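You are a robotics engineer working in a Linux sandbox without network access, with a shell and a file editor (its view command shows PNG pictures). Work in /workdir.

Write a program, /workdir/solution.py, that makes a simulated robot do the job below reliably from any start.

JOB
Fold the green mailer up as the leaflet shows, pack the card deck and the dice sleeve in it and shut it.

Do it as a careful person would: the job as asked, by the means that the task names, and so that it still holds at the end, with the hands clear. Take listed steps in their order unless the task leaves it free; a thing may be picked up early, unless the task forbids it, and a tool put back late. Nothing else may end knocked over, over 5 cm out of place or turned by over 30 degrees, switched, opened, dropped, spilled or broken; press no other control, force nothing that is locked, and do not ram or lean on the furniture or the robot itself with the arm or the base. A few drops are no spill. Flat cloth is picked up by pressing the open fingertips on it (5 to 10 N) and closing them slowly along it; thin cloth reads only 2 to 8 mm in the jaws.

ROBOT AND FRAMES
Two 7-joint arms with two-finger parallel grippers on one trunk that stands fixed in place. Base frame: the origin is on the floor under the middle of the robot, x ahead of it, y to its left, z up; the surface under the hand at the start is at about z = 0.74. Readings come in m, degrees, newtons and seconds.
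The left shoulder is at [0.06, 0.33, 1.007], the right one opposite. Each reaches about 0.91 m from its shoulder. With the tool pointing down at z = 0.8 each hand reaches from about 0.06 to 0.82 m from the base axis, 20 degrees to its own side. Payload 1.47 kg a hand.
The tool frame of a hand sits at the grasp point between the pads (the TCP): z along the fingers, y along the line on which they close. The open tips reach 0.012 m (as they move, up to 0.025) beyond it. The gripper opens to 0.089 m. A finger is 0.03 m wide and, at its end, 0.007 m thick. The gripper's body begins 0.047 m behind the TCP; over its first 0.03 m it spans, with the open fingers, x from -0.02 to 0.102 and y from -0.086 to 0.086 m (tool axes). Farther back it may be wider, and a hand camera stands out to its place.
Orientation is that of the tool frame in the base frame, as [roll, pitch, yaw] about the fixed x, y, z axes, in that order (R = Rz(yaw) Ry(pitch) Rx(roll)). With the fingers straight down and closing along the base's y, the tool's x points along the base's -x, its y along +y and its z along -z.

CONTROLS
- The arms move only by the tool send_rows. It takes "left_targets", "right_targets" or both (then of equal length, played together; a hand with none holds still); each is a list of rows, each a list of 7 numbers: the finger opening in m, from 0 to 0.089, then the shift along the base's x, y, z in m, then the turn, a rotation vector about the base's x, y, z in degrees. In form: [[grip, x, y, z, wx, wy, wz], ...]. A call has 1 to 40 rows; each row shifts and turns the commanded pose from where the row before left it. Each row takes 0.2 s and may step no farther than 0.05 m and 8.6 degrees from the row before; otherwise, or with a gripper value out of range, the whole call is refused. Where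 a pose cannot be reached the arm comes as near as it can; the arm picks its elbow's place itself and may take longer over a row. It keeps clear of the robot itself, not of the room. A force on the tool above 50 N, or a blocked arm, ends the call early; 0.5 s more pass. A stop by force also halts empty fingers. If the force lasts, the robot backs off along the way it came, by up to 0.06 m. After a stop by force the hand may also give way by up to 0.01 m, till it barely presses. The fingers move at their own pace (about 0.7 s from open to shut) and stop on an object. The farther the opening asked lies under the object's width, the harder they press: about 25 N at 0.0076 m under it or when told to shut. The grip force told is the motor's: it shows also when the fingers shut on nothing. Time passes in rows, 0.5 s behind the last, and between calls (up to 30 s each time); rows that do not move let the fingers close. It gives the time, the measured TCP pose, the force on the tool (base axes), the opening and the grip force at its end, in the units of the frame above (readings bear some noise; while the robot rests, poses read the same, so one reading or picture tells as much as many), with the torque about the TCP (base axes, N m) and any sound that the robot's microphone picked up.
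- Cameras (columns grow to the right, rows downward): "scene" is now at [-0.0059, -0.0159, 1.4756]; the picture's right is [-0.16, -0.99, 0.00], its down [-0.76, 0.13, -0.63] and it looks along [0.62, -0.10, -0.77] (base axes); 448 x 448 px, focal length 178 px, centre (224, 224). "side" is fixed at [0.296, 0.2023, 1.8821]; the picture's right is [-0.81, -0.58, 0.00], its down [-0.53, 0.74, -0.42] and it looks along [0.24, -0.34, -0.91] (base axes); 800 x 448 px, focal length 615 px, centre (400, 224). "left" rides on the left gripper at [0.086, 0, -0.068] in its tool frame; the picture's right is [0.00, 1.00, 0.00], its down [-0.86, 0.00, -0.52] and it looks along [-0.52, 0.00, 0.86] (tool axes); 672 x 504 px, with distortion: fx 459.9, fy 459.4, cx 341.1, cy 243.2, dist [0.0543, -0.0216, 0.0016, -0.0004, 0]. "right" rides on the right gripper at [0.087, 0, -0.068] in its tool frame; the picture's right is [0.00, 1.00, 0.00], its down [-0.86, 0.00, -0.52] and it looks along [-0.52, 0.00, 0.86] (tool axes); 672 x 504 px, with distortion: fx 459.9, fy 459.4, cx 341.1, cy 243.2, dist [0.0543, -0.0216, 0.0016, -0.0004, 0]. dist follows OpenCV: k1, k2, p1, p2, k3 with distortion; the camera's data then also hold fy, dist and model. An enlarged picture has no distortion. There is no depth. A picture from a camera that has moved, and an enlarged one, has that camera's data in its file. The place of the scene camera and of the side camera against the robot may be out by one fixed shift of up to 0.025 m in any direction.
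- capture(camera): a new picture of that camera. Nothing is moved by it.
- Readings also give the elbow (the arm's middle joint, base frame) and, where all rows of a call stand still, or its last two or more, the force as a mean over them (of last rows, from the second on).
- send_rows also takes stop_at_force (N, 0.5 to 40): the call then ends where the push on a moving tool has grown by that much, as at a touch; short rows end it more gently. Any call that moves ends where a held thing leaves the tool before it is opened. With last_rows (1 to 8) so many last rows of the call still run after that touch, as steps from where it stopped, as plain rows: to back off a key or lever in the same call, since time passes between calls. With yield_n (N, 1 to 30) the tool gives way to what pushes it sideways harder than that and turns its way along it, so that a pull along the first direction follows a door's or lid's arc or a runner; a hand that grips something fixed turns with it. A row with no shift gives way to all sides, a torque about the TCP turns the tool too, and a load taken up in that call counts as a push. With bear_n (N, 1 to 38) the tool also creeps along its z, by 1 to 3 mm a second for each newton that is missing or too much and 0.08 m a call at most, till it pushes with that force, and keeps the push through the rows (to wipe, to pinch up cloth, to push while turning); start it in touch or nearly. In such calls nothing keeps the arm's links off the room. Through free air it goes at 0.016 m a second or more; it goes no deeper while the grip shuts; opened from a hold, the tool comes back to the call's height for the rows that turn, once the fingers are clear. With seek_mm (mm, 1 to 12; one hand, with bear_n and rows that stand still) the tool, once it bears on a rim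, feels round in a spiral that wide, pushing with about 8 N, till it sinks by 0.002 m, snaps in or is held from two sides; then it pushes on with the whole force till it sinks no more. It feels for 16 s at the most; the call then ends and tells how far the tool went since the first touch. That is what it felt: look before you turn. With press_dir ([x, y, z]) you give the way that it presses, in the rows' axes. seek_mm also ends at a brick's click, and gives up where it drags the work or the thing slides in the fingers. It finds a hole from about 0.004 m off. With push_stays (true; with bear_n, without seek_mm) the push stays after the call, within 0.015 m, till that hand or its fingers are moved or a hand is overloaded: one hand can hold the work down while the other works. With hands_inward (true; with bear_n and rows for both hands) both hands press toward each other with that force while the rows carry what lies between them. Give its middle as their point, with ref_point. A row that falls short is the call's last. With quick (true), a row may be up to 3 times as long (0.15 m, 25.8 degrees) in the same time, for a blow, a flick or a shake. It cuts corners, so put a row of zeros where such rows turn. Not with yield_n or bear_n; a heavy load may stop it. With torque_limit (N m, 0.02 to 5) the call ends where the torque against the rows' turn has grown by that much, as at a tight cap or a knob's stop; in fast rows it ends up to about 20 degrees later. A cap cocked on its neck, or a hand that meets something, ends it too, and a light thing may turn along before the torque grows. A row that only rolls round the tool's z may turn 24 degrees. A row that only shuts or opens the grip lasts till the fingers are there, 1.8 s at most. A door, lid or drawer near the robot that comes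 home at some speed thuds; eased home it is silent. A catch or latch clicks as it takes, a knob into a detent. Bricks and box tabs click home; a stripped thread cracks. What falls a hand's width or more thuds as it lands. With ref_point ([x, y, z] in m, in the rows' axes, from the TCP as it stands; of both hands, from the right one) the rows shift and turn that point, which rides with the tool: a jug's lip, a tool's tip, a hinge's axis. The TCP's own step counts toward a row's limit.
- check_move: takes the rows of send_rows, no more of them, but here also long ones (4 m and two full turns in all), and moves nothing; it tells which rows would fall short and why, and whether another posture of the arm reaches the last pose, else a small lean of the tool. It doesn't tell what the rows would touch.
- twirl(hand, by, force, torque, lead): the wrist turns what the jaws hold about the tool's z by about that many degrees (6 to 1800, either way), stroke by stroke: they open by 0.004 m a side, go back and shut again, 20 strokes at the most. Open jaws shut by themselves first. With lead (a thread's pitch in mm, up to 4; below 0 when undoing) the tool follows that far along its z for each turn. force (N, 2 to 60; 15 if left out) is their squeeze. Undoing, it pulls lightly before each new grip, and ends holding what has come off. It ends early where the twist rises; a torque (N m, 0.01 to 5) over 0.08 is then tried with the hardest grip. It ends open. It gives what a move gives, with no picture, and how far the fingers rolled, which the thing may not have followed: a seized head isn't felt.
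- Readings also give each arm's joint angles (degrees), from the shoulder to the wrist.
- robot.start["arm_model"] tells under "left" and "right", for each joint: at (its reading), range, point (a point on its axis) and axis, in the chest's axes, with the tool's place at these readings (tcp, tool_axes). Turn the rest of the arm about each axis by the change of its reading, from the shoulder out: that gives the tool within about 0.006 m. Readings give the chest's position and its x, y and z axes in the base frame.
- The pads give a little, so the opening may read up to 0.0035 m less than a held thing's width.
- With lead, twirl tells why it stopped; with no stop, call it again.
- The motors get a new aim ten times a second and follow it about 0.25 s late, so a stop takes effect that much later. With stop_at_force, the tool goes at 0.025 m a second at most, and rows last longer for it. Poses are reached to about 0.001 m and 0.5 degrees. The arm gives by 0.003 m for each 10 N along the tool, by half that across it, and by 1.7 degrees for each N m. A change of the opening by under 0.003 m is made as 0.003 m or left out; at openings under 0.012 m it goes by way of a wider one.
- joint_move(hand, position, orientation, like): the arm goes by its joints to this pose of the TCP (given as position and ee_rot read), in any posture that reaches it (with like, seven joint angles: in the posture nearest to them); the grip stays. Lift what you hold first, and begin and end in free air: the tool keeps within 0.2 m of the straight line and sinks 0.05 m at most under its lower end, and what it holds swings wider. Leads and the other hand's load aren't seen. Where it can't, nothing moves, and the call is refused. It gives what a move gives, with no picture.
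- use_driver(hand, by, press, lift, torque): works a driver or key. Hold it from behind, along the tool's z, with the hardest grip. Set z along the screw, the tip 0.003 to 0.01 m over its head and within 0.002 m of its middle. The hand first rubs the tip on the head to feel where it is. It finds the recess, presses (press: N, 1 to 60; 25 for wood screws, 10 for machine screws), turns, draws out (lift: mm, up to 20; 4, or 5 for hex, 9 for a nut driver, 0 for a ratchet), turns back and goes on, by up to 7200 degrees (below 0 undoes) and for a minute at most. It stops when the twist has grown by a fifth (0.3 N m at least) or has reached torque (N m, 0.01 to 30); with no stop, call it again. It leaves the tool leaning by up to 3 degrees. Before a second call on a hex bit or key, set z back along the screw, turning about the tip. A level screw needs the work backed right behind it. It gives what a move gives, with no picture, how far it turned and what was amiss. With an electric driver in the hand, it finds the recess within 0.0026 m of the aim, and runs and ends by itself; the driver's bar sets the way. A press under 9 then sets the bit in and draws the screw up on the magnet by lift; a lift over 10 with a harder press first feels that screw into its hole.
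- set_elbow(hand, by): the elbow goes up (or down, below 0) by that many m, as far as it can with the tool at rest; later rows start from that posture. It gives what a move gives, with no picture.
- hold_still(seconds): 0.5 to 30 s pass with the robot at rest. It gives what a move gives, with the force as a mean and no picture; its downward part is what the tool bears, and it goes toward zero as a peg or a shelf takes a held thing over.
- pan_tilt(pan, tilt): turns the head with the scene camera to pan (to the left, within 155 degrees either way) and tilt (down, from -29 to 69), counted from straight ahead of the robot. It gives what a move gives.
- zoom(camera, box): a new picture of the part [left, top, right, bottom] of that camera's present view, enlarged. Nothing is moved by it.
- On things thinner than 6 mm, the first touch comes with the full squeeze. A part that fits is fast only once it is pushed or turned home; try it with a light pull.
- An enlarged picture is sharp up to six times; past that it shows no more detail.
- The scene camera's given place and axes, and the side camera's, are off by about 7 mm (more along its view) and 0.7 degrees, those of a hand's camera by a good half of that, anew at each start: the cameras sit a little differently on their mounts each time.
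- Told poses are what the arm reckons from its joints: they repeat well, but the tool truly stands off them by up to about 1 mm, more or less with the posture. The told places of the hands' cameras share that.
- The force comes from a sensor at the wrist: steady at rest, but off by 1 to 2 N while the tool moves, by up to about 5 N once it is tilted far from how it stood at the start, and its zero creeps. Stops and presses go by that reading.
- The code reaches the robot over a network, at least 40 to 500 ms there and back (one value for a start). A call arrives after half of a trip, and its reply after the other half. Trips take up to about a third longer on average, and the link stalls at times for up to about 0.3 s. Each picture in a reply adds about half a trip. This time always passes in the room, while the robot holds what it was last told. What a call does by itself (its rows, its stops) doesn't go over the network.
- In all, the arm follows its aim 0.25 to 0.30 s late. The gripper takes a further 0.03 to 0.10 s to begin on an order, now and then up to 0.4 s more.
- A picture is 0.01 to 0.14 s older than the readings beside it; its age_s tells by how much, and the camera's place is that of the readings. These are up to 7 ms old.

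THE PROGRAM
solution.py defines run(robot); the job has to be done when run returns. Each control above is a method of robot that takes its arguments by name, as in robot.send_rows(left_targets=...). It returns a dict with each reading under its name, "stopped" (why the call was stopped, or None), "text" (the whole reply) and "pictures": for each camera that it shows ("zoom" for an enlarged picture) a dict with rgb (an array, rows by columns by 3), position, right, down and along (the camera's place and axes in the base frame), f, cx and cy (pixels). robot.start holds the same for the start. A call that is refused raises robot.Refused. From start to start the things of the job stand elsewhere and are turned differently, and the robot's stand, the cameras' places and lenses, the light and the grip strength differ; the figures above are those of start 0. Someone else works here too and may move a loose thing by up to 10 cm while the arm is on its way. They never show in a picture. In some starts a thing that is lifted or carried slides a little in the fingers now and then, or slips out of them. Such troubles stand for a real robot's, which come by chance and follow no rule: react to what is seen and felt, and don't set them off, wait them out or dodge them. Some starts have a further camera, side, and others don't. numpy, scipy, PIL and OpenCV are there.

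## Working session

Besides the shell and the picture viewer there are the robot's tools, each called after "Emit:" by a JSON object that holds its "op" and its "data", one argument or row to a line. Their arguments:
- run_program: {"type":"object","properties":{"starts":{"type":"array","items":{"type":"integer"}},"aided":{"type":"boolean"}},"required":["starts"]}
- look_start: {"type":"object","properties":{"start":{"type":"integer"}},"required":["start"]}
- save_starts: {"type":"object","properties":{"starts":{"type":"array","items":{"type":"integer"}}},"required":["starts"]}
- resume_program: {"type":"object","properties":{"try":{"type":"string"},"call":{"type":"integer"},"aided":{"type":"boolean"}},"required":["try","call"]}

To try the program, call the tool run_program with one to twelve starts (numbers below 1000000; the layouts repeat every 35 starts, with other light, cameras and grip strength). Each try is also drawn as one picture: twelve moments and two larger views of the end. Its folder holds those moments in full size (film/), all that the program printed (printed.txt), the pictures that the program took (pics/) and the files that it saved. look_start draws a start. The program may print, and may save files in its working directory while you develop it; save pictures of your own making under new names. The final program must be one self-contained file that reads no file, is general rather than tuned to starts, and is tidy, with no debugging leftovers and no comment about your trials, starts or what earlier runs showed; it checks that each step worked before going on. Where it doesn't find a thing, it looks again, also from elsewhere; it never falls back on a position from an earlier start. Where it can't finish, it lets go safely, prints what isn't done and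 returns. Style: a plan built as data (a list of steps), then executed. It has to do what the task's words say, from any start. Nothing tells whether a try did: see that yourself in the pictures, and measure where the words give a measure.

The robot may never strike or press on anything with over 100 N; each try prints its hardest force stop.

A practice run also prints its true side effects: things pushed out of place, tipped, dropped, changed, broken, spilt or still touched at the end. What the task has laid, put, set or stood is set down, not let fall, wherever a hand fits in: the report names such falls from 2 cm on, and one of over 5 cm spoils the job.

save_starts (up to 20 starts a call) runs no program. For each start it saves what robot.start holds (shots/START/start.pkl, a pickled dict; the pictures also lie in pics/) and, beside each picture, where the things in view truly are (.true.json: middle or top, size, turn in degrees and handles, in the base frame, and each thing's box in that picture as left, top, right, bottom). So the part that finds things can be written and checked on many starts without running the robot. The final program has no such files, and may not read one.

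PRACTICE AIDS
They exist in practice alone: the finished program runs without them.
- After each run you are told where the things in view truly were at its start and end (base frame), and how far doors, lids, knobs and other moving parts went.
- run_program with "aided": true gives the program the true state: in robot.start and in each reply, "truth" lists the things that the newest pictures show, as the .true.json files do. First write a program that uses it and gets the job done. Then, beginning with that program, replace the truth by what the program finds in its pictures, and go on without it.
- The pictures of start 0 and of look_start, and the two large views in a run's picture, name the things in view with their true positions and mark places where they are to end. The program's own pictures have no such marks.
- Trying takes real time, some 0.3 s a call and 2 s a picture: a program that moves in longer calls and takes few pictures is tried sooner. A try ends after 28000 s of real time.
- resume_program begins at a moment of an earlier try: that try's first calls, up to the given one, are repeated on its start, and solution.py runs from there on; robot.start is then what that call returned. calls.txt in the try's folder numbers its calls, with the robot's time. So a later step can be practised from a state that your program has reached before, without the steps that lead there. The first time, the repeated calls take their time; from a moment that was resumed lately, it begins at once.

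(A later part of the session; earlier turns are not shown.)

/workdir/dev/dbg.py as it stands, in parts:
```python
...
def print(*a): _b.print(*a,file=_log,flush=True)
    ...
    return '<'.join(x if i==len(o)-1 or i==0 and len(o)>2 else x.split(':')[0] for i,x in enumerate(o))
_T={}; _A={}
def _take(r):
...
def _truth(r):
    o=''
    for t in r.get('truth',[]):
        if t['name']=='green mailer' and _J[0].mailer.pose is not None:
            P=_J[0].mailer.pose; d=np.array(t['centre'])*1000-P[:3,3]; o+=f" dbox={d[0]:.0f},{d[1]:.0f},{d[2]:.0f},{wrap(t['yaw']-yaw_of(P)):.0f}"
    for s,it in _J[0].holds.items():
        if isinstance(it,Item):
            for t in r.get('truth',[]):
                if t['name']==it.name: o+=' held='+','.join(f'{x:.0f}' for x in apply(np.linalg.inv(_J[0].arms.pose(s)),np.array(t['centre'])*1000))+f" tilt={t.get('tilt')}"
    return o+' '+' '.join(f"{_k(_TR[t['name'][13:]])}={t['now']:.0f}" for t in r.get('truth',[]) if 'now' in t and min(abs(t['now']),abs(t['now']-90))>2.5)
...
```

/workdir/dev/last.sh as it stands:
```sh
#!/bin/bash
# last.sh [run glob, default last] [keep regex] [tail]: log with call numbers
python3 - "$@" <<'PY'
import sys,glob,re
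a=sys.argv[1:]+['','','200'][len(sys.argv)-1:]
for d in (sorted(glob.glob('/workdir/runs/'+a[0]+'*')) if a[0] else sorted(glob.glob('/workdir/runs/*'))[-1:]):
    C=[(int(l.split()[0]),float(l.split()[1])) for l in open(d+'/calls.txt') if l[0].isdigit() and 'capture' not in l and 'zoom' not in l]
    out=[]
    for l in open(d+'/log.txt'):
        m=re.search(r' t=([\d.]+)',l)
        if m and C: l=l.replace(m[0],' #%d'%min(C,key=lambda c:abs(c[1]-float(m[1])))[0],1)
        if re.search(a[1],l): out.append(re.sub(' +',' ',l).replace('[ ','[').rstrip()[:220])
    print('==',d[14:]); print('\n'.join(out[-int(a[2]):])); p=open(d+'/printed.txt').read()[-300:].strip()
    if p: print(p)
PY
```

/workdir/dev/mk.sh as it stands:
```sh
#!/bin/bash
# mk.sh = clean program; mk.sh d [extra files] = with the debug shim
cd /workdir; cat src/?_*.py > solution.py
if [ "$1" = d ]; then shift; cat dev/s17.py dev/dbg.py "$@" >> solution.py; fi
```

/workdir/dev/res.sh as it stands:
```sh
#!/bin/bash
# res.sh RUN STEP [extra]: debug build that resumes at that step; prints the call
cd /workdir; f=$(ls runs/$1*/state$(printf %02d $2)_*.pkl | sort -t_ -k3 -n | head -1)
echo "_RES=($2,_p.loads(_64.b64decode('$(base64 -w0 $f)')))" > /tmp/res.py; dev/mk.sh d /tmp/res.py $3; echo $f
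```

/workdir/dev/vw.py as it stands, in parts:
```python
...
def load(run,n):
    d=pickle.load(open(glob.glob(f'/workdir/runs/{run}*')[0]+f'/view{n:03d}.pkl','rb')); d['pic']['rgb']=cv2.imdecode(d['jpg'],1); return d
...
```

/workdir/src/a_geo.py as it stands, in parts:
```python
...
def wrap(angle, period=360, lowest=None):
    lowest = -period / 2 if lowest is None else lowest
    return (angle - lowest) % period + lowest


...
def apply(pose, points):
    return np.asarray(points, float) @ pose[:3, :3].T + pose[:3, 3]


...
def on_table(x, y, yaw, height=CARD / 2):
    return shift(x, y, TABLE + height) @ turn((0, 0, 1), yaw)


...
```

```bash
cd /workdir && dev/last.sh 044_start01 '' 70
```

```text
== 044_start01
fold_front:857 #142 |r e=0,0,0 F=0,0,0 g=88.8 dbox=2,0,0,-0 fr=37
fold_front:858 #143 |r e=1,1,7 F=-5,-3,15 g=89.2 dbox=3,0,0,-0 fr=37
 !! margin -9 [92, -45, -30, 138, -32, 66, -17] swing<fold_front:859
swing<fold_front:859 #145 |l e=0,0,0 F=0,0,0 g=88.8 dbox=3,0,0,-0 fr=37
fold_front:861 #146 |l e=0,1,0 F=0,0,0 g=79.9 dbox=3,0,0,-0 fr=37
fold_front:863 #147 |l e=-1,1,0 F=-1,0,-1 g=79.9 dbox=4,1,0,-0 fr=76
fold_front:865 #148 |l e=0,1,0 F=0,0,0 g=40.5 dbox=4,1,0,-0 fr=65
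fold_front:866 #149 |l e=0,1,0 F=0,0,0 g=24.4 dbox=4,1,0,-0 fr=58
pinch<fold_front:867 #150 |l e=1,0,2 F=3,-2,0 g=2.0 dbox=2,1,0,1 fr=72
fold_front:868 #151 |r e=0,0,0 F=0,0,-1 g=88.8 dbox=1,1,0,-0 fr=72
fold_front:869 #152 |r e=0,0,0 F=0,0,0 g=88.8 dbox=-0,1,0,-0 fr=72
glide<fold_front:870 #153 |l e=-58,3,18 F=1,0,0 g=2.0 dbox=4,2,0,-0 fr=73 !! stopped in row 3 (left hand): the force on the tool passed its limit at 51 N (the readings are from after the stop); the commanded pose is now 
Could not fold up the front wall: stopped in row 3 (left hand): the force on the tool passed its limit at 51 N (the readings are from after the stop); the commanded pose is now the measured one
relieve<stand_clear:705 #154 |r e=0,0,0 F=0,0,0 g=88.8 dbox=3,2,0,-0 fr=72
relieve<stand_clear:705 #156 |l e=-1,0,1 F=0,0,0 g=2.0 dbox=3,2,1,-0 fr=72
stand_clear:707 #157 |l e=-1,0,0 F=0,0,0 g=22.0 dbox=20,1,1,-1 fr=45
stand_clear:708 #158 |l e=-1,0,0 F=0,0,0 g=22.0 dbox=26,5,0,-2 fr=41
 look v33 q=0.97 err=-1.2,-0.1,-0.3 fr=41/41
STEP 5 fold_front call=167
swing:367<drag_to_edge<fold_front:846 #169 |l e=0,1,0 F=0,0,0 g=88.8 dbox=1,0,0,0 fr=41
swing:367<drag_to_edge<fold_front:846 #171 |r e=0,0,0 F=0,0,0 g=88.8 dbox=1,0,0,0 fr=41
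drag_to_edge<fold_front:846 #172 |l e=0,0,0 F=0,0,0 g=0.0 |r e=-1,0,0 F=0,0,0 g=0.0 dbox=1,0,0,0 fr=41
drag_to_edge<fold_front:846 #173 |l e=0,0,8 F=-8,4,21 g=0.0 |r e=0,0,8 F=-8,-4,22 g=0.0 dbox=2,0,0,0 fr=41
drag_to_edge<fold_front:846 #174 |l e=0,1,0 F=0,0,0 g=0.0 |r e=0,0,1 F=0,0,0 g=0.0 dbox=-23,-5,0,2 fr=41
 look fold_front:846 v35 q=0.98 err=-1.8,-0.1,0.3 fr=39/41
swing<fold_front:855 #184 |r e=0,1,1 F=0,0,0 g=88.8 dbox=2,0,0,-0 fr=41
fold_front:857 #186 |r e=0,1,0 F=0,0,0 g=88.8 dbox=2,0,0,-0 fr=41
fold_front:858 #187 |r e=1,1,7 F=-5,-3,16 g=89.2 dbox=3,0,0,-0 fr=41
 !! margin -9 [93, -46, -30, 138, -32, 66, -17] swing<fold_front:859
swing<fold_front:859 #189 |l e=-1,0,0 F=1,0,0 g=88.8 dbox=3,0,0,-0 fr=41
fold_front:861 #190 |l e=0,1,0 F=0,0,0 g=79.9 dbox=3,0,0,-0 fr=41
fold_front:863 #191 |l e=-1,1,0 F=-1,-1,-1 g=79.9 dbox=3,1,0,-0 fr=76
fold_front:865 #192 |l e=0,1,0 F=0,0,-1 g=40.0 dbox=3,1,0,-0 fr=64
fold_front:866 #193 |l e=0,0,0 F=0,0,0 g=24.4 dbox=3,1,0,-0 fr=58
pinch<fold_front:867 #194 |l e=1,0,1 F=2,-2,0 g=2.0 dbox=2,1,0,-0 fr=71
fold_front:868 #195 |r e=0,0,0 F=0,0,0 g=88.8 dbox=1,1,0,-0 fr=72
fold_front:869 #196 |r e=0,-1,0 F=0,0,0 g=88.8 dbox=1,1,0,-0 fr=72
glide<fold_front:870 #197 |l e=-63,1,23 F=1,0,0 g=2.0 dbox=2,1,0,-0 fr=72 !! stopped in row 2 (left hand): the force on the tool passed its limit at 50 N (the readings are from after the stop); the commanded pose is now 
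Could not fold up the front wall: stopped in row 2 (left hand): the force on the tool passed its limit at 50 N (the readings are from after the stop); the commanded pose is now the measured one
relieve<stand_clear:705 #198 |r e=0,0,0 F=0,0,0 g=88.8 dbox=2,1,0,-0 fr=72
relieve<stand_clear:705 #200 |l e=0,0,0 F=0,0,0 g=2.0 dbox=2,1,0,-0 fr=72
stand_clear:707 #201 |l e=0,0,0 F=0,0,0 g=22.0 dbox=20,0,0,-1 fr=45
stand_clear:708 #202 |l e=-1,1,-1 F=0,0,0 g=22.0 dbox=25,3,0,-2 fr=41
 look v38 q=0.98 err=-1.7,-0.4,0.2 fr=41/41
STEP 5 fold_front call=211
swing:367<drag_to_edge<fold_front:846 #213 |l e=-1,0,0 F=1,0,0 g=88.8 dbox=2,0,0,-0 fr=41
swing:367<drag_to_edge<fold_front:846 #215 |r e=0,-1,0 F=0,0,-1 g=88.8 dbox=2,0,0,-0 fr=41
drag_to_edge<fold_front:846 #216 |l e=0,0,0 F=0,0,0 g=0.0 |r e=-1,0,0 F=0,0,0 g=0.0 dbox=2,0,0,-0 fr=41
drag_to_edge<fold_front:846 #217 |l e=0,0,8 F=-7,3,20 g=0.0 |r e=0,0,8 F=-8,-4,22 g=0.0 dbox=3,0,0,-0 fr=41
drag_to_edge<fold_front:846 #218 |l e=0,1,0 F=1,0,0 g=0.0 |r e=0,0,0 F=0,0,0 g=0.0 dbox=-21,-3,0,2 fr=41
 look fold_front:846 v40 q=0.98 err=-1.4,-0.3,0.4 fr=38/41
swing<fold_front:855 #228 |r e=0,0,0 F=0,0,0 g=88.8 dbox=1,0,0,-0 fr=41
fold_front:857 #230 |r e=0,0,-1 F=0,0,0 g=88.8 dbox=1,0,0,-0 fr=41
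fold_front:858 #231 |r e=1,1,7 F=-4,-2,16 g=89.2 dbox=3,0,0,-0 fr=41
 !! margin -9 [93, -45, -30, 138, -32, 66, -17] swing<fold_front:859
swing<fold_front:859 #233 |l e=0,0,0 F=0,0,0 g=88.8 dbox=3,0,0,-0 fr=41
fold_front:861 #234 |l e=0,1,0 F=0,0,0 g=79.9 dbox=3,0,0,-0 fr=41
fold_front:863 #235 |l e=-1,0,0 F=-1,0,0 g=79.9 dbox=3,0,0,-0 fr=76
fold_front:865 #236 |l e=0,1,1 F=0,0,0 g=40.5 dbox=3,1,0,-0 fr=65
fold_front:866 #237 |l e=0,1,0 F=0,0,0 g=24.4 dbox=3,1,0,-0 fr=58
pinch<fold_front:867 #238 |l e=2,0,2 F=3,-1,0 g=2.0 dbox=2,1,0,1 fr=71
fold_front:868 #239 |r e=0,-1,0 F=0,0,0 g=88.8 dbox=-1,0,0,-0 fr=72
fold_front:869 #240 |r e=0,-1,0 F=0,0,0 g=88.8 dbox=-1,0,0,-0 fr=72
glide<fold_front:870 #241 |l e=-58,4,10 F=1,0,1 g=2.0 dbox=-2,3,0,-0 fr=77 !! stopped in row 3 (left hand): the force on the tool passed its limit at 56 N (the readings are from after the stop); the commanded pose is now
Could not fold up the front wall: stopped in row 3 (left hand): the force on the tool passed its limit at 56 N (the readings are from after the stop); the commanded pose is now the measured one
relieve<stand_clear:705 #242 |r e=0,0,0 F=0,0,0 g=88.8 dbox=-1,2,1,-0 fr=76
relieve<stand_clear:705 #244 |l e=0,0,0 F=0,0,0 g=2.0 dbox=-1,2,1,-0 fr=76
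stand_clear:707 #245 |l e=0,0,0 F=0,0,0 g=22.0 dbox=19,2,1,-0 fr=46
stand_clear:708 #246 |l e=0,0,1 F=0,0,0 g=22.0 dbox=20,3,0,-1 fr=42
Not done: fold up the front wall; fold up the back wall; fold in the right ears; fold in the left ears; set the back wall upright; roll in the right side wall; roll in the left side wall; pack the card deck; pack the dic
```

```bash
cd /workdir && dev/last.sh 044_start4 'STEP 1[2-9]|!!|Could|MOVED|look|item|pack|set_down|shut_lid' 75; ls runs/044_start4 | head -30
```

```text
== 044_start4
pack:1142 #443 |l e=0,1,1 F=0,0,0 g=67.2 dbox=-1,0,0,-0 iL=93
 look pack:1143 v68 q=0.95 err=0.7,0.4,0.0 fr=92/91 ba=91/89
 item card packed v68 True s=2.32 q=0.99 err=0.6,0.0,-0.5
STEP 13 pack call=449
 item dice packed v68 False s=0.69 q=0.00
 item dice packed v68 False s=0.71 q=0.00
swing:367<hover<find<pack:1127 #452 |r e=1,0,1 F=1,0,0 g=88.8 dbox=-1,-0,0,-0 iL=93
hover:1023<find<pack:1127 #453 |r e=0,0,0 F=0,0,0 g=65.9 dbox=-1,-0,0,-0 iL=93
 item dice hover:1024 v69 True s=2.20 q=1.00 err=0.6,0.8,-0.1
take<pack:1128 #455 |r e=0,1,0 F=1,0,0 g=65.9 dbox=-1,-0,0,-0 iL=93
take<pack:1128 #456 |r e=0,0,0 F=1,1,0 g=65.9 dbox=-1,-0,0,-0 iL=93
take<pack:1128 #457 |r e=0,0,0 F=0,0,0 g=65.9 dbox=-1,-0,0,-0 iL=93
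pinch:617<take<pack:1128 #458 |r e=0,0,0 F=0,1,0 g=25.7 dbox=-1,-0,0,-0 iL=93
take<pack:1128 #459 |r e=0,0,0 F=1,1,0 g=25.7 dbox=-1,-0,0,-0 held=-2,0,19 tilt=0 iL=93
bring<pack:1138 #461 |r e=0,0,0 F=1,0,0 g=15.9 dbox=-1,-0,0,-0 held=2,14,98 tilt=0
Could not pack the dice sleeve: the dice sleeve slipped out
 look v71 q=0.96 err=0.9,0.1,0.0 fr=92/91 ba=91/89
STEP 13 pack call=472
 item dice packed v71 False s=0.67 q=0.00
 item dice packed v71 False s=0.73 q=0.00
swing:367<hover<find<pack:1127 #475 |r e=0,0,1 F=1,1,0 g=88.8 dbox=-1,-0,0,-0 iL=93
hover:1023<find<pack:1127 #476 |r e=0,0,0 F=1,1,0 g=65.9 dbox=-1,-0,0,-0 iL=93
 item dice hover:1024 v72 False s=1.28 q=0.00
 item dice find v73 True s=1.85 q=0.00 err=-3.0,33.0,0.0
swing:367<hover<find<pack:1127 #484 |r e=0,0,0 F=1,1,0 g=65.9 dbox=-1,-0,0,-0
hover:1023<find<pack:1127 #485 |r e=0,0,0 F=1,0,0 g=65.9 dbox=-1,-0,0,-0
 item dice hover:1024 v74 True s=2.28 q=1.00 err=0.8,1.3,0.4
hover:1023<find<pack:1127 #487 |r e=0,0,0 F=1,1,0 g=65.9 dbox=-1,-0,0,-0
 item dice hover:1024 v75 True s=2.24 q=1.00 err=0.6,1.3,0.4
take<pack:1128 #489 |r e=0,0,0 F=1,1,0 g=65.9 dbox=-1,-0,0,-0 iL=93
take<pack:1128 #490 |r e=0,0,0 F=1,0,-1 g=65.9 dbox=-1,-0,0,-0 iL=93
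take<pack:1128 #491 |r e=0,0,0 F=0,0,-1 g=65.9 dbox=-1,-0,0,-0 iL=93
pinch:617<take<pack:1128 #492 |r e=0,0,0 F=0,0,0 g=25.7 dbox=-1,-0,0,-0 iL=93
take<pack:1128 #493 |r e=0,0,0 F=1,0,-1 g=25.7 dbox=-1,-0,0,-0 held=-1,0,19 tilt=0 iL=93
bring<pack:1138 #494 |r e=-1,0,-1 F=0,1,-1 g=25.7 dbox=-1,-0,0,-0 held=-2,0,20 tilt=6
bring<pack:1140 #496 |r e=0,0,0 F=0,0,-1 g=25.7 dbox=-1,-0,0,-0 held=-1,1,19 tilt=6 iL=93
set_down<pack:1141 #497 |r e=0,0,4 F=0,1,1 g=25.7 dbox=-1,-0,0,-0 held=-2,0,20 tilt=6 iL=93 !! stopped in row 13 (right hand): the force on the tool changed by as much as was asked; the commanded pose now lies on the row
set_down<pack:1141 #498 |r e=0,0,0 F=0,1,0 g=34.3 dbox=-1,-0,0,-0 held=-2,0,21 tilt=0 iL=93
set_down<pack:1141 #499 |r e=-1,0,0 F=0,0,0 g=34.3 dbox=-1,-0,0,-0 iL=93
pack:1142 #500 |r e=-1,-1,-1 F=0,0,-1 g=34.3 dbox=-1,-0,0,-0 iL=93
 look pack:1143 v78 q=0.94 err=1.0,0.8,0.0 fr=92/91 ba=91/89
 item dice packed v78 True s=1.74 q=0.99 err=1.3,0.1,0.4
STEP 14 fold_flaps call=506
 look v81 q=0.99 err=0.9,-0.2,0.5 fr=91/91 ba=89/90 tu=74/72 wL=98/99 wR=102/104
STEP 15 shut_lid call=554
swing<shut_lid:1237 #556 |r e=0,0,1 F=1,1,-1 g=88.8 dbox=-1,0,0,-0 wR=104 tu=72 wL=99
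shut_lid:1239 #558 |r e=0,0,0 F=1,0,-1 g=50.0 dbox=-1,0,0,-0 wR=104 tu=72 wL=99
shut_lid:1240 #559 |r e=1,1,6 F=-4,-1,12 g=51.3 dbox=-1,0,0,-0 wR=104 tu=72 wL=99
swing<shut_lid:1243 #561 |l e=0,0,0 F=0,0,0 g=88.8 dbox=-1,0,0,-0 tu=72 wR=104 wL=99
shut_lid:1244 #562 |l e=0,0,1 F=0,0,0 g=43.5 dbox=-1,0,0,-0 tu=72 wR=104 wL=99
shut_lid:1245 #563 |l e=0,0,1 F=0,0,1 g=44.0 dbox=-1,0,0,-0 tu=106 wR=104 wL=99
shut_lid:1246 #564 |l e=0,0,1 F=0,0,1 g=29.2 dbox=-1,0,0,-0 tu=114 wR=104 wL=99
shut_lid:1247 #565 |l e=-1,-1,1 F=-2,-1,3 g=46.4 dbox=-1,0,0,-0 tu=114 li=70 wR=103 wL=98
shut_lid:1248 #566 |l e=0,0,0 F=1,0,0 g=72.4 dbox=-1,0,0,-0 tu=104 wR=103 li=68 wL=98
shut_lid:1249 #568 |l e=9,0,12 F=9,2,14 g=75.9 dbox=-1,0,0,1 li=73 tu=103 wR=103 wL=95
 MOVED dice sleeve [0.501, 0.032, 0.772] [0.483, 0.031, 0.771] 106.0 21
shut_lid:1251 #570 |r e=0,0,0 F=1,0,-1 g=50.0 dbox=-17,0,0,5 li=73 tu=107 wR=103 wL=94
shut_lid:1252 #571 |r e=0,0,0 F=1,0,-1 g=50.0 dbox=-17,0,0,5 li=73 tu=107 wL=94 wR=103
shut_lid:1253 #572 |l e=3,0,5 F=0,0,0 g=71.6 dbox=-16,-1,0,5 li=72 tu=103 wL=94 wR=103
shut_lid:1254 #573 |l e=4,-1,6 F=0,0,0 g=71.6 dbox=-16,-1,0,5 li=72 tu=103 wL=94 wR=103
 look v84 q=0.93 err=0.5,0.6,-0.1 fr=91/90 ba=90/91 li=74/72
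STEP 16 press_lid call=581
press_lid:1269 #586 |l e=-2,1,6 F=1,0,1 g=0.0 dbox=-1,-1,0,0 wR=103 !! stopped in row 16 (left hand): the force on the tool passed its limit at 50 N (the readings are from after the stop); the commanded pose is now the m
Could not press the lid home: stopped in row 16 (left hand): the force on the tool passed its limit at 50 N (the readings are from after the stop); the commanded pose is now the measured one
 look v86 q=0.98 err=0.7,0.5,-0.1 fr=90/89 ba=91/91 li=91/91
STEP 16 press_lid call=596
 look v88 q=0.98 err=0.6,0.4,-0.1 fr=90/89 ba=91/91 li=91/91
 look watch:1467 v90 q=0.97 err=0.6,0.4,-0.0 fr=90/89 ba=91/91 li=91/91
 look watch:1467 v92 q=0.97 err=0.6,0.4,-0.0 fr=90/89 ba=91/91 li=91/91
 look watch:1467 v94 q=0.99 err=0.6,0.5,-0.0 fr=90/89 ba=91/91 li=91/91
 look repress:1469 v96 q=0.97 err=1.2,0.1,-0.0 fr=90/89 ba=90/91 li=91/91
 look watch:1467 v98 q=0.97 err=1.1,0.1,-0.0 fr=90/89 ba=90/91 li=91/91
 look watch:1467 v100 q=0.96 err=1.1,0.1,-0.0 fr=90/89 ba=90/91 li=91/91
 look watch:1467 v102 q=0.96 err=1.1,0.1,-0.0 fr=90/89 ba=90/91 li=91/91
The mailer is folded, packed and shut.
calls.txt
film
film.png
log.txt
pics
printed.txt
solution.py
state00_0.pkl
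state01_14.pkl
state02_33.pkl
state02_63.pkl
state03_79.pkl
state04_119.pkl
state05_133.pkl
state06_166.pkl
state07_199.pkl
state08_224.pkl
state09_249.pkl
state10_274.pkl
state11_344.pkl
state12_407.pkl
state13_449.pkl
state13_472.pkl
state14_506.pkl
state15_554.pkl
state16_581.pkl
state16_596.pkl
view001.pkl
view002.pkl
view003.pkl
```

```bash
cd /workdir && dev/last.sh 044_start6 'STEP 1[3-9]|!!|Could|MOVED|look|item|set_down|shut_lid|press_lid' 50; cat dev/vw.py; python3 - <<'E'
import pickle,glob,numpy as np
for r in ('044_start4','044_start6','044_start7','044_start8','044_start10'):
    print(r)
    for f in sorted(glob.glob(f'/workdir/runs/{r}/view*.pkl')):
        d=pickle.load(open(f,'rb'))
        if any(k in d['where'] for k in ('shut_lid','press_lid')) or d['where']=='' or 'carry_out' in d['where']:
            pass
    import math
    for f in sorted(glob.glob(f'/workdir/runs/{r}/state1[456]*.pkl')):
        st=pickle.load(open(f,'rb')); T=st['T']
        b=T['green mailer']; y=math.radians(b['yaw']); R=np.array([[math.cos(y),-math.sin(y)],[math.sin(y),math.cos(y)]])
        o=f.split('/')[-1]+f" box {b['centre']} {b['yaw']}"
        for n in ('card deck','dice sleeve'):
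            t=T[n]; o+=f" | {n[:4]} {np.round((np.array(t['centre'][:2])-b['centre'][:2])@R*1000)} z={t['centre'][2]} yaw={t['yaw']-b['yaw']:.0f} tilt={t.get('tilt')}"
        print(o)
E
```

```text
== 044_start6
set_down<pack:1141 #390 |l e=-1,0,2 F=0,1,1 g=67.3 dbox=-1,1,0,0
 look pack:1143 v60 q=0.87 err=0.8,-0.8,-0.1 fr=91/91 ba=91/90
 item card packed v60 True s=2.23 q=0.65 err=0.0,-1.8,0.1
STEP 13 pack call=397
 item dice packed v60 False s=0.85 q=0.00
 item dice packed v60 False s=0.79 q=0.00
 item dice hover:1024 v61 True s=2.28 q=1.00 err=0.7,0.3,0.0
set_down<pack:1141 #411 |r e=0,0,3 F=0,0,-1 g=25.7 dbox=-1,1,0,0 held=-0,-1,20 tilt=7 !! stopped in row 13 (right hand): the force on the tool changed by as much as was asked; the commanded pose now lies on the row's lin
set_down<pack:1141 #412 |r e=0,0,0 F=0,0,-1 g=33.5 dbox=-1,1,0,0 held=-0,-0,21 tilt=0
set_down<pack:1141 #413 |r e=0,0,0 F=-1,0,-1 g=33.5 dbox=-1,1,0,0
 look pack:1143 v64 q=0.95 err=1.0,-0.6,-0.2 fr=91/91 ba=91/90
 item dice packed v64 True s=1.68 q=0.96 err=0.8,-0.2,-0.0
STEP 14 fold_flaps call=420
 look v67 q=0.99 err=1.5,-1.4,-0.6 fr=91/91 ba=89/90 tu=70/72 wL=98/98 wR=104/104
STEP 15 shut_lid call=468
swing<shut_lid:1237 #470 |r e=0,1,1 F=-1,0,-1 g=88.7 dbox=-2,1,0,1 wR=104 tu=72 wL=98
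shut_lid:1239 #472 |r e=0,0,0 F=0,0,-1 g=49.9 dbox=-2,1,0,1 wR=104 tu=72 wL=98
shut_lid:1240 #473 |r e=1,1,7 F=-4,-1,10 g=51.2 dbox=-2,1,0,1 wR=104 tu=72 wL=98
swing<shut_lid:1243 #475 |l e=0,1,1 F=0,0,1 g=88.7 dbox=-2,1,0,1 tu=72 wR=104 wL=98
shut_lid:1244 #476 |l e=0,0,0 F=1,1,1 g=43.1 dbox=-1,1,0,1 tu=72 wR=104 wL=98
shut_lid:1245 #477 |l e=0,0,1 F=0,1,2 g=43.7 dbox=-1,1,0,1 tu=108 wR=104 wL=98
shut_lid:1246 #478 |l e=0,0,1 F=0,1,3 g=30.1 dbox=-1,1,0,1 tu=114 wR=104 wL=98
shut_lid:1247 #479 |l e=-1,-1,0 F=-1,1,2 g=46.8 dbox=-1,1,0,1 tu=113 li=72 wR=103 wL=98
shut_lid:1248 #480 |l e=0,0,0 F=1,2,2 g=72.5 dbox=-1,1,0,1 tu=104 wR=103 li=69 wL=98
shut_lid:1249 #482 |l e=10,0,12 F=10,3,15 g=77.2 dbox=-2,1,0,1 li=73 tu=102 wR=103 wL=94
 MOVED dice sleeve [0.497, 0.034, 0.772] [0.48, 0.032, 0.772] -76.0 21
shut_lid:1251 #483 |r e=0,0,0 F=-1,0,-1 g=49.9 dbox=-16,1,0,6 li=73 tu=104 wR=103 wL=94
shut_lid:1252 #484 |r e=-1,0,0 F=-1,-1,-1 g=49.9 dbox=-16,1,0,6 li=73 tu=104 wL=94 wR=103
shut_lid:1253 #486 |l e=0,-1,1 F=0,0,4 g=72.8 dbox=-18,0,0,6 li=73 tu=103 wL=93 wR=103
shut_lid:1254 #487 |l e=0,0,0 F=0,1,0 g=71.3 dbox=-18,0,0,6 li=73 tu=103 wL=93 wR=103
 look v70 q=0.88 err=0.2,-0.6,-0.5 fr=87/90 ba=90/91 li=74/73
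STEP 16 press_lid call=495
swing<press_lid:1267 #498 |l e=0,0,0 F=0,1,2 g=88.7 dbox=-0,1,0,0 li=73 tu=103 wR=103 wL=93
press_lid:1268 #499 |l e=0,0,0 F=0,0,1 g=0.0 dbox=-0,1,0,0 li=73 tu=103 wR=103 wL=93
press_lid:1269 #502 |l e=1,-1,7 F=-3,3,14 g=0.0 dbox=1,1,0,0 wR=103
press_lid:1270 #503 |l e=0,0,0 F=0,1,1 g=0.0 dbox=1,1,0,0 wR=103
press_lid:1271 #504 |l e=0,0,-1 F=0,1,0 g=0.0 dbox=1,1,0,0 wR=103
 look v72 q=0.89 err=0.4,-1.9,-0.5 fr=90/90 ba=90/91 li=90/91
 look watch:1467 v74 q=0.99 err=0.3,-1.2,-0.5 fr=90/90 ba=90/91 li=90/91
 look watch:1467 v76 q=0.99 err=0.3,-1.0,-0.5 fr=90/90 ba=90/91 li=90/91
 look watch:1467 v78 q=0.99 err=0.4,-0.9,-0.5 fr=90/90 ba=90/91 li=90/91
swing:367<press_lid<repress:1469 #522 |l e=0,0,0 F=0,0,1 g=88.7 dbox=-0,1,0,0 wR=103
press_lid<repress:1469 #523 |l e=0,0,0 F=0,1,0 g=0.0 dbox=-0,1,0,0 wR=103
press_lid<repress:1469 #526 |l e=1,-1,7 F=-3,3,13 g=0.0 dbox=-0,-0,0,0 wR=103
press_lid<repress:1469 #527 |l e=0,0,0 F=0,1,1 g=0.0 dbox=-0,-0,0,0 wR=103
press_lid<repress:1469 #528 |l e=-1,0,-1 F=0,0,0 g=0.0 dbox=-0,-0,0,0 wR=103
 look repress:1469 v80 q=0.99 err=1.0,-0.9,-0.4 fr=90/90 ba=90/91 li=91/92
 look watch:1467 v82 q=0.99 err=0.9,-0.9,-0.4 fr=90/90 ba=90/91 li=91/92
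 look watch:1467 v84 q=1.00 err=0.9,-1.0,-0.4 fr=91/90 ba=90/91 li=91/92
 look watch:1467 v86 q=0.99 err=0.9,-1.0,-0.4 fr=90/90 ba=90/91 li=91/92
"vw.py run n1,n2.. [cols] [cell]: contact sheet of saved views"
import sys,glob,pickle,cv2,numpy as np
def load(run,n):
    d=pickle.load(open(glob.glob(f'/workdir/runs/{run}*')[0]+f'/view{n:03d}.pkl','rb')); d['pic']['rgb']=cv2.imdecode(d['jpg'],1); return d
def sheet(ims,C=3,S=448,out='/tmp/s.png'):
    ims=[cv2.resize(i,None,fx=S/i.shape[1],fy=S/i.shape[1],interpolation=cv2.INTER_AREA) for i in ims]
    H=max(i.shape[0] for i in ims); ims=[np.pad(i,((0,H-i.shape[0]),(0,S-i.shape[1]),(0,0))) for i in ims]; C=min(C,len(ims)); ims+=[ims[0]*0]*(-len(ims)%C)
    cv2.imwrite(out,np.vstack([np.hstack(ims[i:i+C]) for i in range(0,len(ims),C)])[...,::-1])
if __name__=='__main__':
    ims=[]
    for n in sys.argv[2].split(','):
        i=load(sys.argv[1],int(n))['pic']['rgb']; i=(255*(i/255)**.8).astype(np.uint8); cv2.putText(i,n,(4,24),0,.9,(255,255,0),2); ims.append(i)
    sheet(ims,*map(int,sys.argv[3:]))
044_start4
state14_506.pkl box [0.51, -0.001, 0.741] -90.0 | card [-1.  4.] z=0.751 yaw=0 tilt=0 | dice [  2. -13.] z=0.772 yaw=180 tilt=0
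state15_554.pkl box [0.513, 0.003, 0.741] -91.0 | card [3. 3.] z=0.751 yaw=1 tilt=0 | dice [-31. -14.] z=0.772 yaw=194 tilt=6
state16_581.pkl box [0.498, 0.002, 0.741] -86.0 | card [3. 3.] z=0.751 yaw=1 tilt=0 | dice [-29. -12.] z=0.771 yaw=192 tilt=21
state16_596.pkl box [0.498, 0.002, 0.741] -86.0 | card [3. 3.] z=0.751 yaw=1 tilt=0 | dice [-24.  -9.] z=0.772 yaw=193 tilt=0
044_start6
state14_420.pkl box [0.51, 0.0, 0.741] -90.0 | card [-1.  3.] z=0.751 yaw=0 tilt=0 | dice [  1. -14.] z=0.772 yaw=0 tilt=0
state15_468.pkl box [0.511, 0.004, 0.741] -90.0 | card [4. 2.] z=0.751 yaw=1 tilt=0 | dice [-31. -15.] z=0.771 yaw=9 tilt=9
state16_495.pkl box [0.495, 0.003, 0.741] -85.0 | card [4. 1.] z=0.751 yaw=1 tilt=0 | dice [-29. -15.] z=0.771 yaw=9 tilt=21
044_start7
state14_453.pkl box [0.509, 0.0, 0.741] -90.0 | card [0. 2.] z=0.751 yaw=0 tilt=0 | dice [  1. -14.] z=0.772 yaw=0 tilt=0
state15_501.pkl box [0.511, 0.003, 0.741] -91.0 | card [-0.  1.] z=0.751 yaw=1 tilt=0 | dice [  1. -15.] z=0.772 yaw=0 tilt=0
state16_528.pkl box [0.512, 0.003, 0.741] -91.0 | card [-0.  1.] z=0.751 yaw=1 tilt=0 | dice [  0. -15.] z=0.772 yaw=0 tilt=0
044_start8
state14_444.pkl box [0.511, 0.0, 0.741] -90.0 | card [0. 1.] z=0.751 yaw=180 tilt=0 | dice [ -1. -14.] z=0.772 yaw=0 tilt=0
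state15_492.pkl box [0.513, 0.002, 0.741] -90.0 | card [0. 2.] z=0.751 yaw=181 tilt=0 | dice [ -1. -14.] z=0.772 yaw=1 tilt=0
state16_519.pkl box [0.513, 0.002, 0.741] -90.0 | card [0. 2.] z=0.751 yaw=181 tilt=0 | dice [ -1. -13.] z=0.772 yaw=1 tilt=0
044_start10
state14_465.pkl box [0.511, 0.0, 0.741] -90.0 | card [-1.  1.] z=0.751 yaw=0 tilt=0 | dice [ -2. -15.] z=0.772 yaw=180 tilt=0
state15_513.pkl box [0.513, 0.004, 0.741] -89.0 | card [0. 1.] z=0.751 yaw=0 tilt=0 | dice [ -1. -14.] z=0.772 yaw=180 tilt=0
state16_540.pkl box [0.513, 0.004, 0.741] -89.0 | card [-1.  1.] z=0.751 yaw=0 tilt=0 | dice [ -1. -14.] z=0.772 yaw=180 tilt=0
```

```bash
cd /workdir && dev/last.sh 044_start6 '' 400 | sed -n '/STEP 14/,/STEP 15/p'; dev/last.sh 044_start7 '' 400 | sed -n '/STEP 14/,/STEP 15/p' | head -12
```

```text
STEP 14 fold_flaps call=420
swing:367<hold_front<fold_flaps:1201 #422 |l e=0,0,1 F=0,1,1 g=88.7 dbox=-1,1,0,0
hold_front<fold_flaps:1201 #424 |l e=0,0,0 F=0,1,1 g=31.9 dbox=-1,1,0,0
hold_front<fold_flaps:1201 #425 |l e=0,0,0 F=0,1,1 g=31.9 dbox=-1,1,0,0
pinch:617<hold_front<fold_flaps:1201 #426 |l e=0,0,0 F=0,1,1 g=1.9 dbox=0,2,0,0
glide:639<hold_front<fold_flaps:1201 #427 |l e=0,0,0 F=0,2,1 g=1.9 dbox=0,2,0,0
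swing:367<squeeze_wing<fold_flaps:1202 #429 |r e=0,0,0 F=0,0,-1 g=88.7 dbox=0,2,0,0
squeeze_wing<fold_flaps:1202 #430 |r e=0,0,0 F=-1,0,-1 g=0.0 dbox=0,2,0,0
squeeze_wing<fold_flaps:1202 #431 |r e=0,0,-1 F=0,-1,-2 g=0.0 dbox=-1,2,0,0 wR=76
squeeze_wing<fold_flaps:1202 #432 |r e=0,0,0 F=-1,-1,-2 g=34.1 dbox=0,2,0,0 wR=76
squeeze_wing<fold_flaps:1202 #433 |r e=0,0,0 F=-1,-1,-1 g=30.7 dbox=0,2,0,0 wR=123
squeeze_wing<fold_flaps:1202 #434 |r e=0,-1,0 F=0,-3,-1 g=5.6 dbox=0,3,0,0 wR=172
pinch:617<squeeze_wing<fold_flaps:1202 #435 |r e=0,-1,0 F=0,-3,-1 g=5.6 dbox=0,3,0,0 wR=172
let_go<fold_flaps:1203 #436 |l e=0,0,0 F=0,1,1 g=27.9 dbox=0,5,0,-1 wR=172
let_go<fold_flaps:1203 #437 |l e=0,1,0 F=0,2,1 g=27.9 dbox=0,4,0,-1 wR=172
fold_flaps:1204 #438 |l e=-1,0,0 F=0,1,1 g=27.9 dbox=0,5,0,-1 wR=172
fold_tuck<fold_flaps:1205 #442 |l e=-1,0,0 F=0,1,1 g=0.0 dbox=0,5,0,-1 wR=172
fold_tuck<fold_flaps:1205 #443 |l e=0,0,2 F=2,1,3 g=0.0 dbox=0,5,0,-1 wR=172 tu=78
fold_tuck<fold_flaps:1205 #444 |l e=0,-1,1 F=0,1,3 g=36.9 dbox=0,5,0,-1 wR=172 tu=82
fold_tuck<fold_flaps:1205 #445 |l e=0,0,0 F=0,1,3 g=32.9 dbox=0,5,0,-1 wR=172 tu=126
fold_tuck<fold_flaps:1205 #446 |l e=-1,0,0 F=0,1,2 g=27.9 dbox=1,5,0,-2 tu=135 wR=172
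fold_tuck<fold_flaps:1205 #447 |l e=0,0,0 F=0,1,1 g=34.1 dbox=1,6,0,-2 wR=172 tu=72
swing:367<squeeze_wing<fold_flaps:1206 #450 |l e=0,0,0 F=0,1,1 g=34.1 dbox=1,5,0,-2 wR=172 tu=72
squeeze_wing<fold_flaps:1206 #451 |l e=0,0,0 F=0,2,1 g=0.0 dbox=1,5,0,-2 wR=172
squeeze_wing<fold_flaps:1206 #452 |l e=0,0,0 F=1,3,1 g=0.0 dbox=-1,4,0,0 wR=172 wL=82
squeeze_wing<fold_flaps:1206 #453 |l e=0,0,-1 F=0,2,0 g=34.1 dbox=-1,4,0,0 wR=172 wL=82
squeeze_wing<fold_flaps:1206 #454 |l e=-1,0,0 F=0,2,1 g=30.7 dbox=-1,4,0,0 wR=172 wL=126
squeeze_wing<fold_flaps:1206 #455 |l e=0,1,0 F=-2,3,1 g=5.9 dbox=0,4,0,0 wL=172 wR=172
pinch:617<squeeze_wing<fold_flaps:1206 #456 |l e=0,1,0 F=-2,3,1 g=5.9 dbox=0,4,0,0 wL=172 wR=172
release_wing<fold_flaps:1208 #457 |l e=0,0,1 F=0,2,1 g=31.9 dbox=-1,5,0,-1 wL=140 wR=172
release_wing<fold_flaps:1208 #458 |l e=0,0,0 F=0,2,1 g=31.9 dbox=0,5,0,-1 wR=172 wL=98 tu=72
release_wing<fold_flaps:1208 #459 |r e=0,0,0 F=-1,0,-1 g=32.5 dbox=0,5,0,0 wR=131 wL=98 tu=72
release_wing<fold_flaps:1208 #460 |r e=0,0,-1 F=-1,0,-1 g=32.5 dbox=0,5,0,0 wL=98 wR=104
 look v67 q=0.99 err=1.5,-1.4,-0.6 fr=91/91 ba=89/90 tu=70/72 wL=98/98 wR=104/104
STEP 15 shut_lid call=468
STEP 14 fold_flaps call=453
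swing:367<hold_front<fold_flaps:1201 #455 |l e=0,0,-1 F=-1,0,0 g=88.8 dbox=-1,0,0,0
hold_front<fold_flaps:1201 #457 |l e=0,0,0 F=0,0,0 g=32.4 dbox=-1,0,0,0
hold_front<fold_flaps:1201 #458 |l e=0,0,0 F=0,0,0 g=32.4 dbox=-1,0,0,0
pinch:617<hold_front<fold_flaps:1201 #459 |l e=0,0,0 F=0,0,0 g=2.0 dbox=-1,0,0,0
glide:639<hold_front<fold_flaps:1201 #460 |l e=0,0,0 F=0,0,0 g=2.0 dbox=-1,0,0,0
swing:367<squeeze_wing<fold_flaps:1202 #462 |r e=0,0,0 F=1,0,0 g=88.8 dbox=-1,0,0,0
squeeze_wing<fold_flaps:1202 #463 |r e=0,0,0 F=0,0,0 g=0.0 dbox=-1,0,0,0
squeeze_wing<fold_flaps:1202 #464 |r e=0,0,-1 F=1,-1,0 g=0.0 dbox=-1,0,0,0 wR=76
squeeze_wing<fold_flaps:1202 #465 |r e=0,0,-1 F=1,-1,0 g=33.5 dbox=-1,0,0,0 wR=75
squeeze_wing<fold_flaps:1202 #466 |r e=0,0,0 F=0,0,1 g=30.8 dbox=0,1,0,0 wR=124
squeeze_wing<fold_flaps:1202 #467 |r e=0,-1,0 F=0,-2,3 g=5.6 dbox=0,1,0,0 wR=172
```

```bash
cd /workdir && python3 - <<'E'
s=open('dev/dbg.py').read()
s=s.replace("""    for s,it in _J[0].holds.items():
        if isinstance(it,Item):""","""    tb=_T.get('green mailer')
    for t in r.get('truth',[]):
        if tb and t['name'] in('card deck','dice sleeve') and not any(getattr(v,'name',0)==t['name'] for v in _J[0].holds.values()):
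            q=np.r_[apply(np.linalg.inv(on_table(*np.array(tb['centre'][:2])*1000,tb['yaw'])),np.array(t['centre'])*1000),wrap(t['yaw']-tb['yaw'],180),t.get('tilt',0)]
            if np.hypot(*q[:2])<80 and np.abs(q-_IN.get(t['name'],0)).max()>2.5: _IN[t['name']]=q; o+=f" IN{t['name'][:4]}="+','.join(f'{x:.0f}' for x in q)
    for s,it in _J[0].holds.items():
        if isinstance(it,Item):""").replace("_T={}; _A={}","_T={}; _A={}; _IN={}")
open('dev/dbg.py','w').write(s)
E
echo "_END=15" > /tmp/e.py; dev/res.sh 044_start6 14 /tmp/e.py; cat dev/dry.py | head -120
```

```text
runs/044_start6/state14_420.pkl
"dry run of solution.py (debug build): kinematics + clearance. usage: dry.py edge bx,by,yaw deckx,y,yaw dicex,y,yaw"
import sys,pickle,numpy as np,os,cv2,re
os.chdir('/tmp'); sys.path[:0]=['/workdir','/workdir/dev']
import solution as S, geo
from scipy.spatial import cKDTree
S.print=lambda *a: print(*a) if '!!' in str(a) or 'not ' in str(a).lower() else None
st=pickle.load(open('/workdir/shots/17/start.pkl','rb')); a=sys.argv[1:]+['330','474,-71,-90','562,214,132','578,-350,0'][len(sys.argv)-1:]
EDGE=float(a[0]); PAN=os.environ.get('PAN')
class Fake:
    Refused=ZeroDivisionError; edge=EDGE; box=eval(a[1]); items=[eval(a[2]),eval(a[3])]
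    def __init__(s):
        s.start=st; s.r=dict(st); s.k={h:S.Kinematics(st,h) for h in S.SIDES}; s.q={h:np.radians(st[S.NAME[h]+'_joint angles']) for h in s.k}; s.bad={}; s.g={h:89 for h in s.k}
        s.T={h:s.k[h].forward(s.q[h][None])[0][0] for h in s.k}; s.W={}; s.r['text']='click click'; s.r['pictures']={c:dict(rgb=np.zeros((2,2,3),np.uint8)) for c in('left','right','scene')}; s.drags=0
    def fake(s,job):
        if sys._getframe(2).f_code.co_name=='drag_to_edge':
            s.drags+=1
            if s.drags==2: job.mailer.pose=S.on_table(EDGE+76,0,-90)
    def set(s,h,T,it):
        q,_=s.k[h].solve(T,s.q[h][None],it); F,P,_=s.k[h].forward(q); q=q[0]; e=np.linalg.norm((F[0]-T)[:3,3]); s.q[h]=q; n=S.NAME[h]; c=n[0]
        s.r[n+'_position']=list(T[:3,3]/1000); s.r[n+'_ee_rot']=list(S.Rotation.from_matrix(T[:3,:3]).as_euler('xyz',degrees=True)); s.T[h]=T; s.r[n+'_force']=[0,0,12]
        Q=np.degrees(q); m=np.minimum(Q-np.degrees(s.k[h].limits[:,0]),np.degrees(s.k[h].limits[:,1])-Q)
        if e>2: s.note(c+':IKERR',-e)
        if m.min()<5: s.note(f'{c}:J{m.argmin()+1}lim',m.min())
        if Q[3]<32: s.note(c+':J4straight',Q[3])
        p,lab=geo.samples(s.g[h]); w=S.apply(T,p); P=P[0]; arm=np.vstack([np.linspace(P[3],P[4],8),np.linspace(P[4],P[6],3)]); s.W[h]=(w,lab,arm)
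        t=np.hypot(np.maximum(EDGE-w[:,0],0),np.maximum(w[:,2]-740,0)); t=np.where(t==0,-np.minimum(w[:,0]-EDGE,740-w[:,2]),t); t[np.char.startswith(lab,'pad')]+=12; t[np.char.startswith(lab,'bak')]+=8
        if t.min()<4: s.note(f'{c}:{lab[t.argmin()]}/table',t.min())
        t=np.where((w[:,2]<970)&(abs(w[:,1])<330),EDGE+455+(w[:,2]-740)*.3-w[:,0],1e3)
        if t.min()<10: s.note(f'{c}:{lab[t.argmin()]}/leaflet',t.min())
        d=np.hypot(arm[:,0],arm[:,1]).min()-95
        if d<10: s.note(c+':arm/trunk',d)
        m=S._J[0].mailer
        if PAN and m.pose is not None and w[:,2].min()<1000 and 'glide' not in s.at:
            for pn,V in m.faces.items():
                poly=V[:,:2]; q=S.apply(np.linalg.inv(m.frame(pn)),w); lo=poly.min(0)-6; hi=poly.max(0)+6; k=(abs(q[:,2])<6)&(q[:,0]>lo[0])&(q[:,0]<hi[0])&(q[:,1]>lo[1])&(q[:,1]<hi[1])
                if not k.any(): continue
                d=geo.polydist(q[k],poly)
                for part in set(lab[k][d<2.4]):
                    if part[:3] not in('pad','bak'): s.note(f'{c}:{part[:3]}/{S._k(pn)}',d[lab[k]==part].min())
        if len(s.W)==2:
            A,B=s.W[-1],s.W[1]
            if np.linalg.norm((s.T[-1]-s.T[1])[:3,3])<450:
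                d,i=cKDTree(A[0][::3]).query(B[0][::3],distance_upper_bound=30)
                if d.min()<20: s.note(f"hands:{A[1][::3][i[d.argmin()]]}/{B[1][::3][d.argmin()]}",d.min())
            d=np.linalg.norm(A[2][:,None]-B[2],axis=-1).min()-110
            if d<15: s.note('arms',d)
    def note(s,k,v): s.bad[k]=min(v,s.bad.get(k,1e9))
    def flush(s):
        if s.bad: print(s.at,' '.join(f'{k}={v:.0f}' for k,v in s.bad.items()))
        s.bad={}; return dict(s.r)
    def joint_move(s,hand,position,orientation,like=None):
        h=-1 if hand=='left' else 1; s.q[h]=np.radians(like); s.at=S._where()
        s.set(h,S.pose_of(S.Rotation.from_euler('xyz',orientation,degrees=True).as_matrix(),np.array(position)*1000),10); return s.flush()
    def send_rows(s,**k):
        s.at=S._where(); R={h:k[S.NAME[h]+'_targets'] for h in s.k if S.NAME[h]+'_targets' in k}
        for i in range(len(next(iter(R.values())))):
            for h in R:
                r=R[h][i]; T=s.T[h]; s.g[h]=r[0]*1000; assert 0<=r[0]<=.089 and np.linalg.norm(r[1:4])<=.05 and np.linalg.norm(r[4:])<=8.6
                if any(r[1:]): s.set(h,S.pose_of(S.Rotation.from_rotvec(r[4:],degrees=True).as_matrix()@T[:3,:3],T[:3,3]+np.array(r[1:4])*1000),5)
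                g=s.g[h]; s.r[S.NAME[h]+'_opening']=(g+10 if g in(49,16) else g if g>5 else 6.5 if re.search('squeeze_wing|pinch<roll_side',s.at) or 'hold_side' in s.at and S._J[0].locked else 2)/1000
        return s.flush()
    def __getattr__(s,n): return lambda **k: dict(s.r)
S.run(Fake())
```

Emit:
{"op": "resume_program", "data": {
  "try": "044_start6",
  "call": 420,
  "aided": true
}}

```text
start 6: the program ran to its end; ended at 832 s after 52 calls; force stops 0; side effects: none; picture: runs/045_start6/film.png
truly, at the start (base frame, m): green mailer middle [0.5, 0.128, 0.741], turned -104.0 degrees; card deck middle [0.623, 0.431, 0.749], turned 98.0 degrees; green mailer inside top [0.504, 0.127, 0.742], turned -104.0 degrees; dice sleeve middle [0.417, -0.246, 0.751], turned -122.0 degrees; green mailer right inner wall middle [0.453, -0.054, 0.741], turned to 0.0 degrees (shut 90.0, open 0.0); green mailer right wall top middle [0.461, -0.022, 0.741], turned to 0.0 degrees (shut 90.0, open 0.0); green mailer right outer wall middle [0.469, 0.01, 0.741], turned to -0.0 degrees (shut 90.0, open 0.0); green mailer right back ear middle [0.552, -0.001, 0.741], turned to 0.0 degrees (shut 90.0, open 0.0); green mailer right front ear middle [0.392, 0.04, 0.741], turned to -0.0 degrees (shut 90.0, open 0.0); green mailer right lid wing middle [0.637, -0.017, 0.741], turned to 0.0 degrees (shut 90.0, open 0.0); green mailer left front ear middle [0.448, 0.257, 0.741], turned to -0.0 degrees (shut 90.0, open 0.0); green mailer back wall middle [0.582, 0.107, 0.741], turned to -0.0 degrees (shut 90.0, open 0.0); green mailer front wall middle [0.418, 0.149, 0.741], turned to 0.0 degrees (shut 90.0, open 0.0); green mailer left inner wall middle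 [0.547, 0.31, 0.741], turned to 0.0 degrees (shut 90.0, open 0.0); green mailer left wall top middle [0.539, 0.278, 0.741], turned to 0.0 degrees (shut 90.0, open 0.0); green mailer left outer wall middle [0.53, 0.246, 0.741], turned to -0.0 degrees (shut 90.0, open 0.0)
truly, at the end (base frame, m): green mailer middle [0.511, 0.003, 0.741], turned -90.0 degrees; card deck middle [0.512, 0.0, 0.751], turned -89.0 degrees; green mailer inside top [0.515, 0.003, 0.742], turned -90.0 degrees; dice sleeve middle [0.496, 0.034, 0.771], turned -80.0 degrees; green mailer left lid wing middle [0.543, 0.082, 0.857], turned to 98.4 degrees (shut 90.0, open 0.0); green mailer right lid wing middle [0.543, -0.074, 0.857], turned to 103.6 degrees (shut 90.0, open 0.0); green mailer left wall top middle [0.511, 0.092, 0.803], turned to 88.0 degrees (shut 90.0, open 0.0); green mailer right wall top middle [0.511, -0.085, 0.803], turned to 89.8 degrees (shut 90.0, open 0.0); green mailer tuck flap middle [0.54, 0.003, 0.916], turned to 72.9 degrees (shut 90.0, open 0.0); green mailer left outer wall middle [0.511, 0.094, 0.772], turned to 89.6 degrees (shut 90.0, open 0.0); green mailer right outer wall middle [0.51, -0.088, 0.772], turned to 89.6 degrees (shut 90.0, open 0.0); green mailer left inner wall middle [0.511, 0.09, 0.773], turned to 92.3 degrees (shut 90.0, open 0.0); green mailer left back ear middle [0.541, 0.092, 0.771], turned to 89.5 degrees (shut 90.0, open 0.0); green mailer left front ear middle [0.482, 0.092, 0.77], turned to 89.5 degrees (shut 90.0, open 0.0); green mailer right inner wall middle [0.511, -0.083, 0.773], turned to 90.4 degrees (shut 90.0, open 0.0); green mailer right front ear middle [0.481, -0.085, 0.77], turned to 89.5 degrees (shut 90.0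, open 0.0)
truly, parts that move: green mailer right inner wall turns from 90 (shut) to 0 (open) degrees: 0 at the start, 0 to 106.5 on the way, 90.4 at the end; green mailer right wall top turns from 90 (shut) to 0 (open) degrees: 0 at the start, 0 to 99.9 on the way, 89.8 at the end; green mailer right outer wall turns from 90 (shut) to 0 (open) degrees: -0 at the start, -0 to 90.4 on the way, 89.6 at the end; green mailer right back ear turns from 90 (shut) to 0 (open) degrees: 0 at the start, -35.1 to 153.4 on the way, 89.5 at the end; green mailer right front ear turns from 90 (shut) to 0 (open) degrees: -0 at the start, -9.5 to 167.9 on the way, 89.5 at the end; green mailer right lid wing turns from 90 (shut) to 0 (open) degrees: 0 at the start, 0 to 172 on the way, 103.6 at the end; green mailer left front ear turns from 90 (shut) to 0 (open) degrees: -0 at the start, -9.5 to 160.7 on the way, 89.5 at the end; green mailer back wall turns from 90 (shut) to 0 (open) degrees: -0 at the start, -0.6 to 145.3 on the way, 89.6 at the end
```

```bash
cd /workdir && dev/last.sh 045 'IN|STEP|let_go|hold_front' 20
```

```text
== 045_start6
STEP 14 fold_flaps call=420
swing:367<hold_front<fold_flaps:1201 #424 |l e=0,0,1 F=0,2,1 g=88.7 dbox=-1,1,0,0 INcard=-1,3,10,0,0 INdice=1,-14,31,0,0
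hold_front<fold_flaps:1201 #426 |l e=0,0,1 F=0,1,1 g=31.9 dbox=-1,1,0,0
hold_front<fold_flaps:1201 #427 |l e=0,0,1 F=0,1,1 g=31.9 dbox=-1,1,0,0
pinch:617<hold_front<fold_flaps:1201 #428 |l e=0,0,1 F=0,1,1 g=1.9 dbox=-0,2,0,0 INcard=4,1,11,2,0 INdice=-30,-15,30,11,11
glide:639<hold_front<fold_flaps:1201 #429 |l e=0,0,1 F=0,1,2 g=1.9 dbox=-0,2,0,0
let_go<fold_flaps:1203 #438 |l e=0,0,1 F=0,1,1 g=27.9 dbox=1,5,0,0 wR=172
let_go<fold_flaps:1203 #439 |l e=0,0,0 F=0,1,1 g=27.9 dbox=1,5,0,-1 wR=172
```

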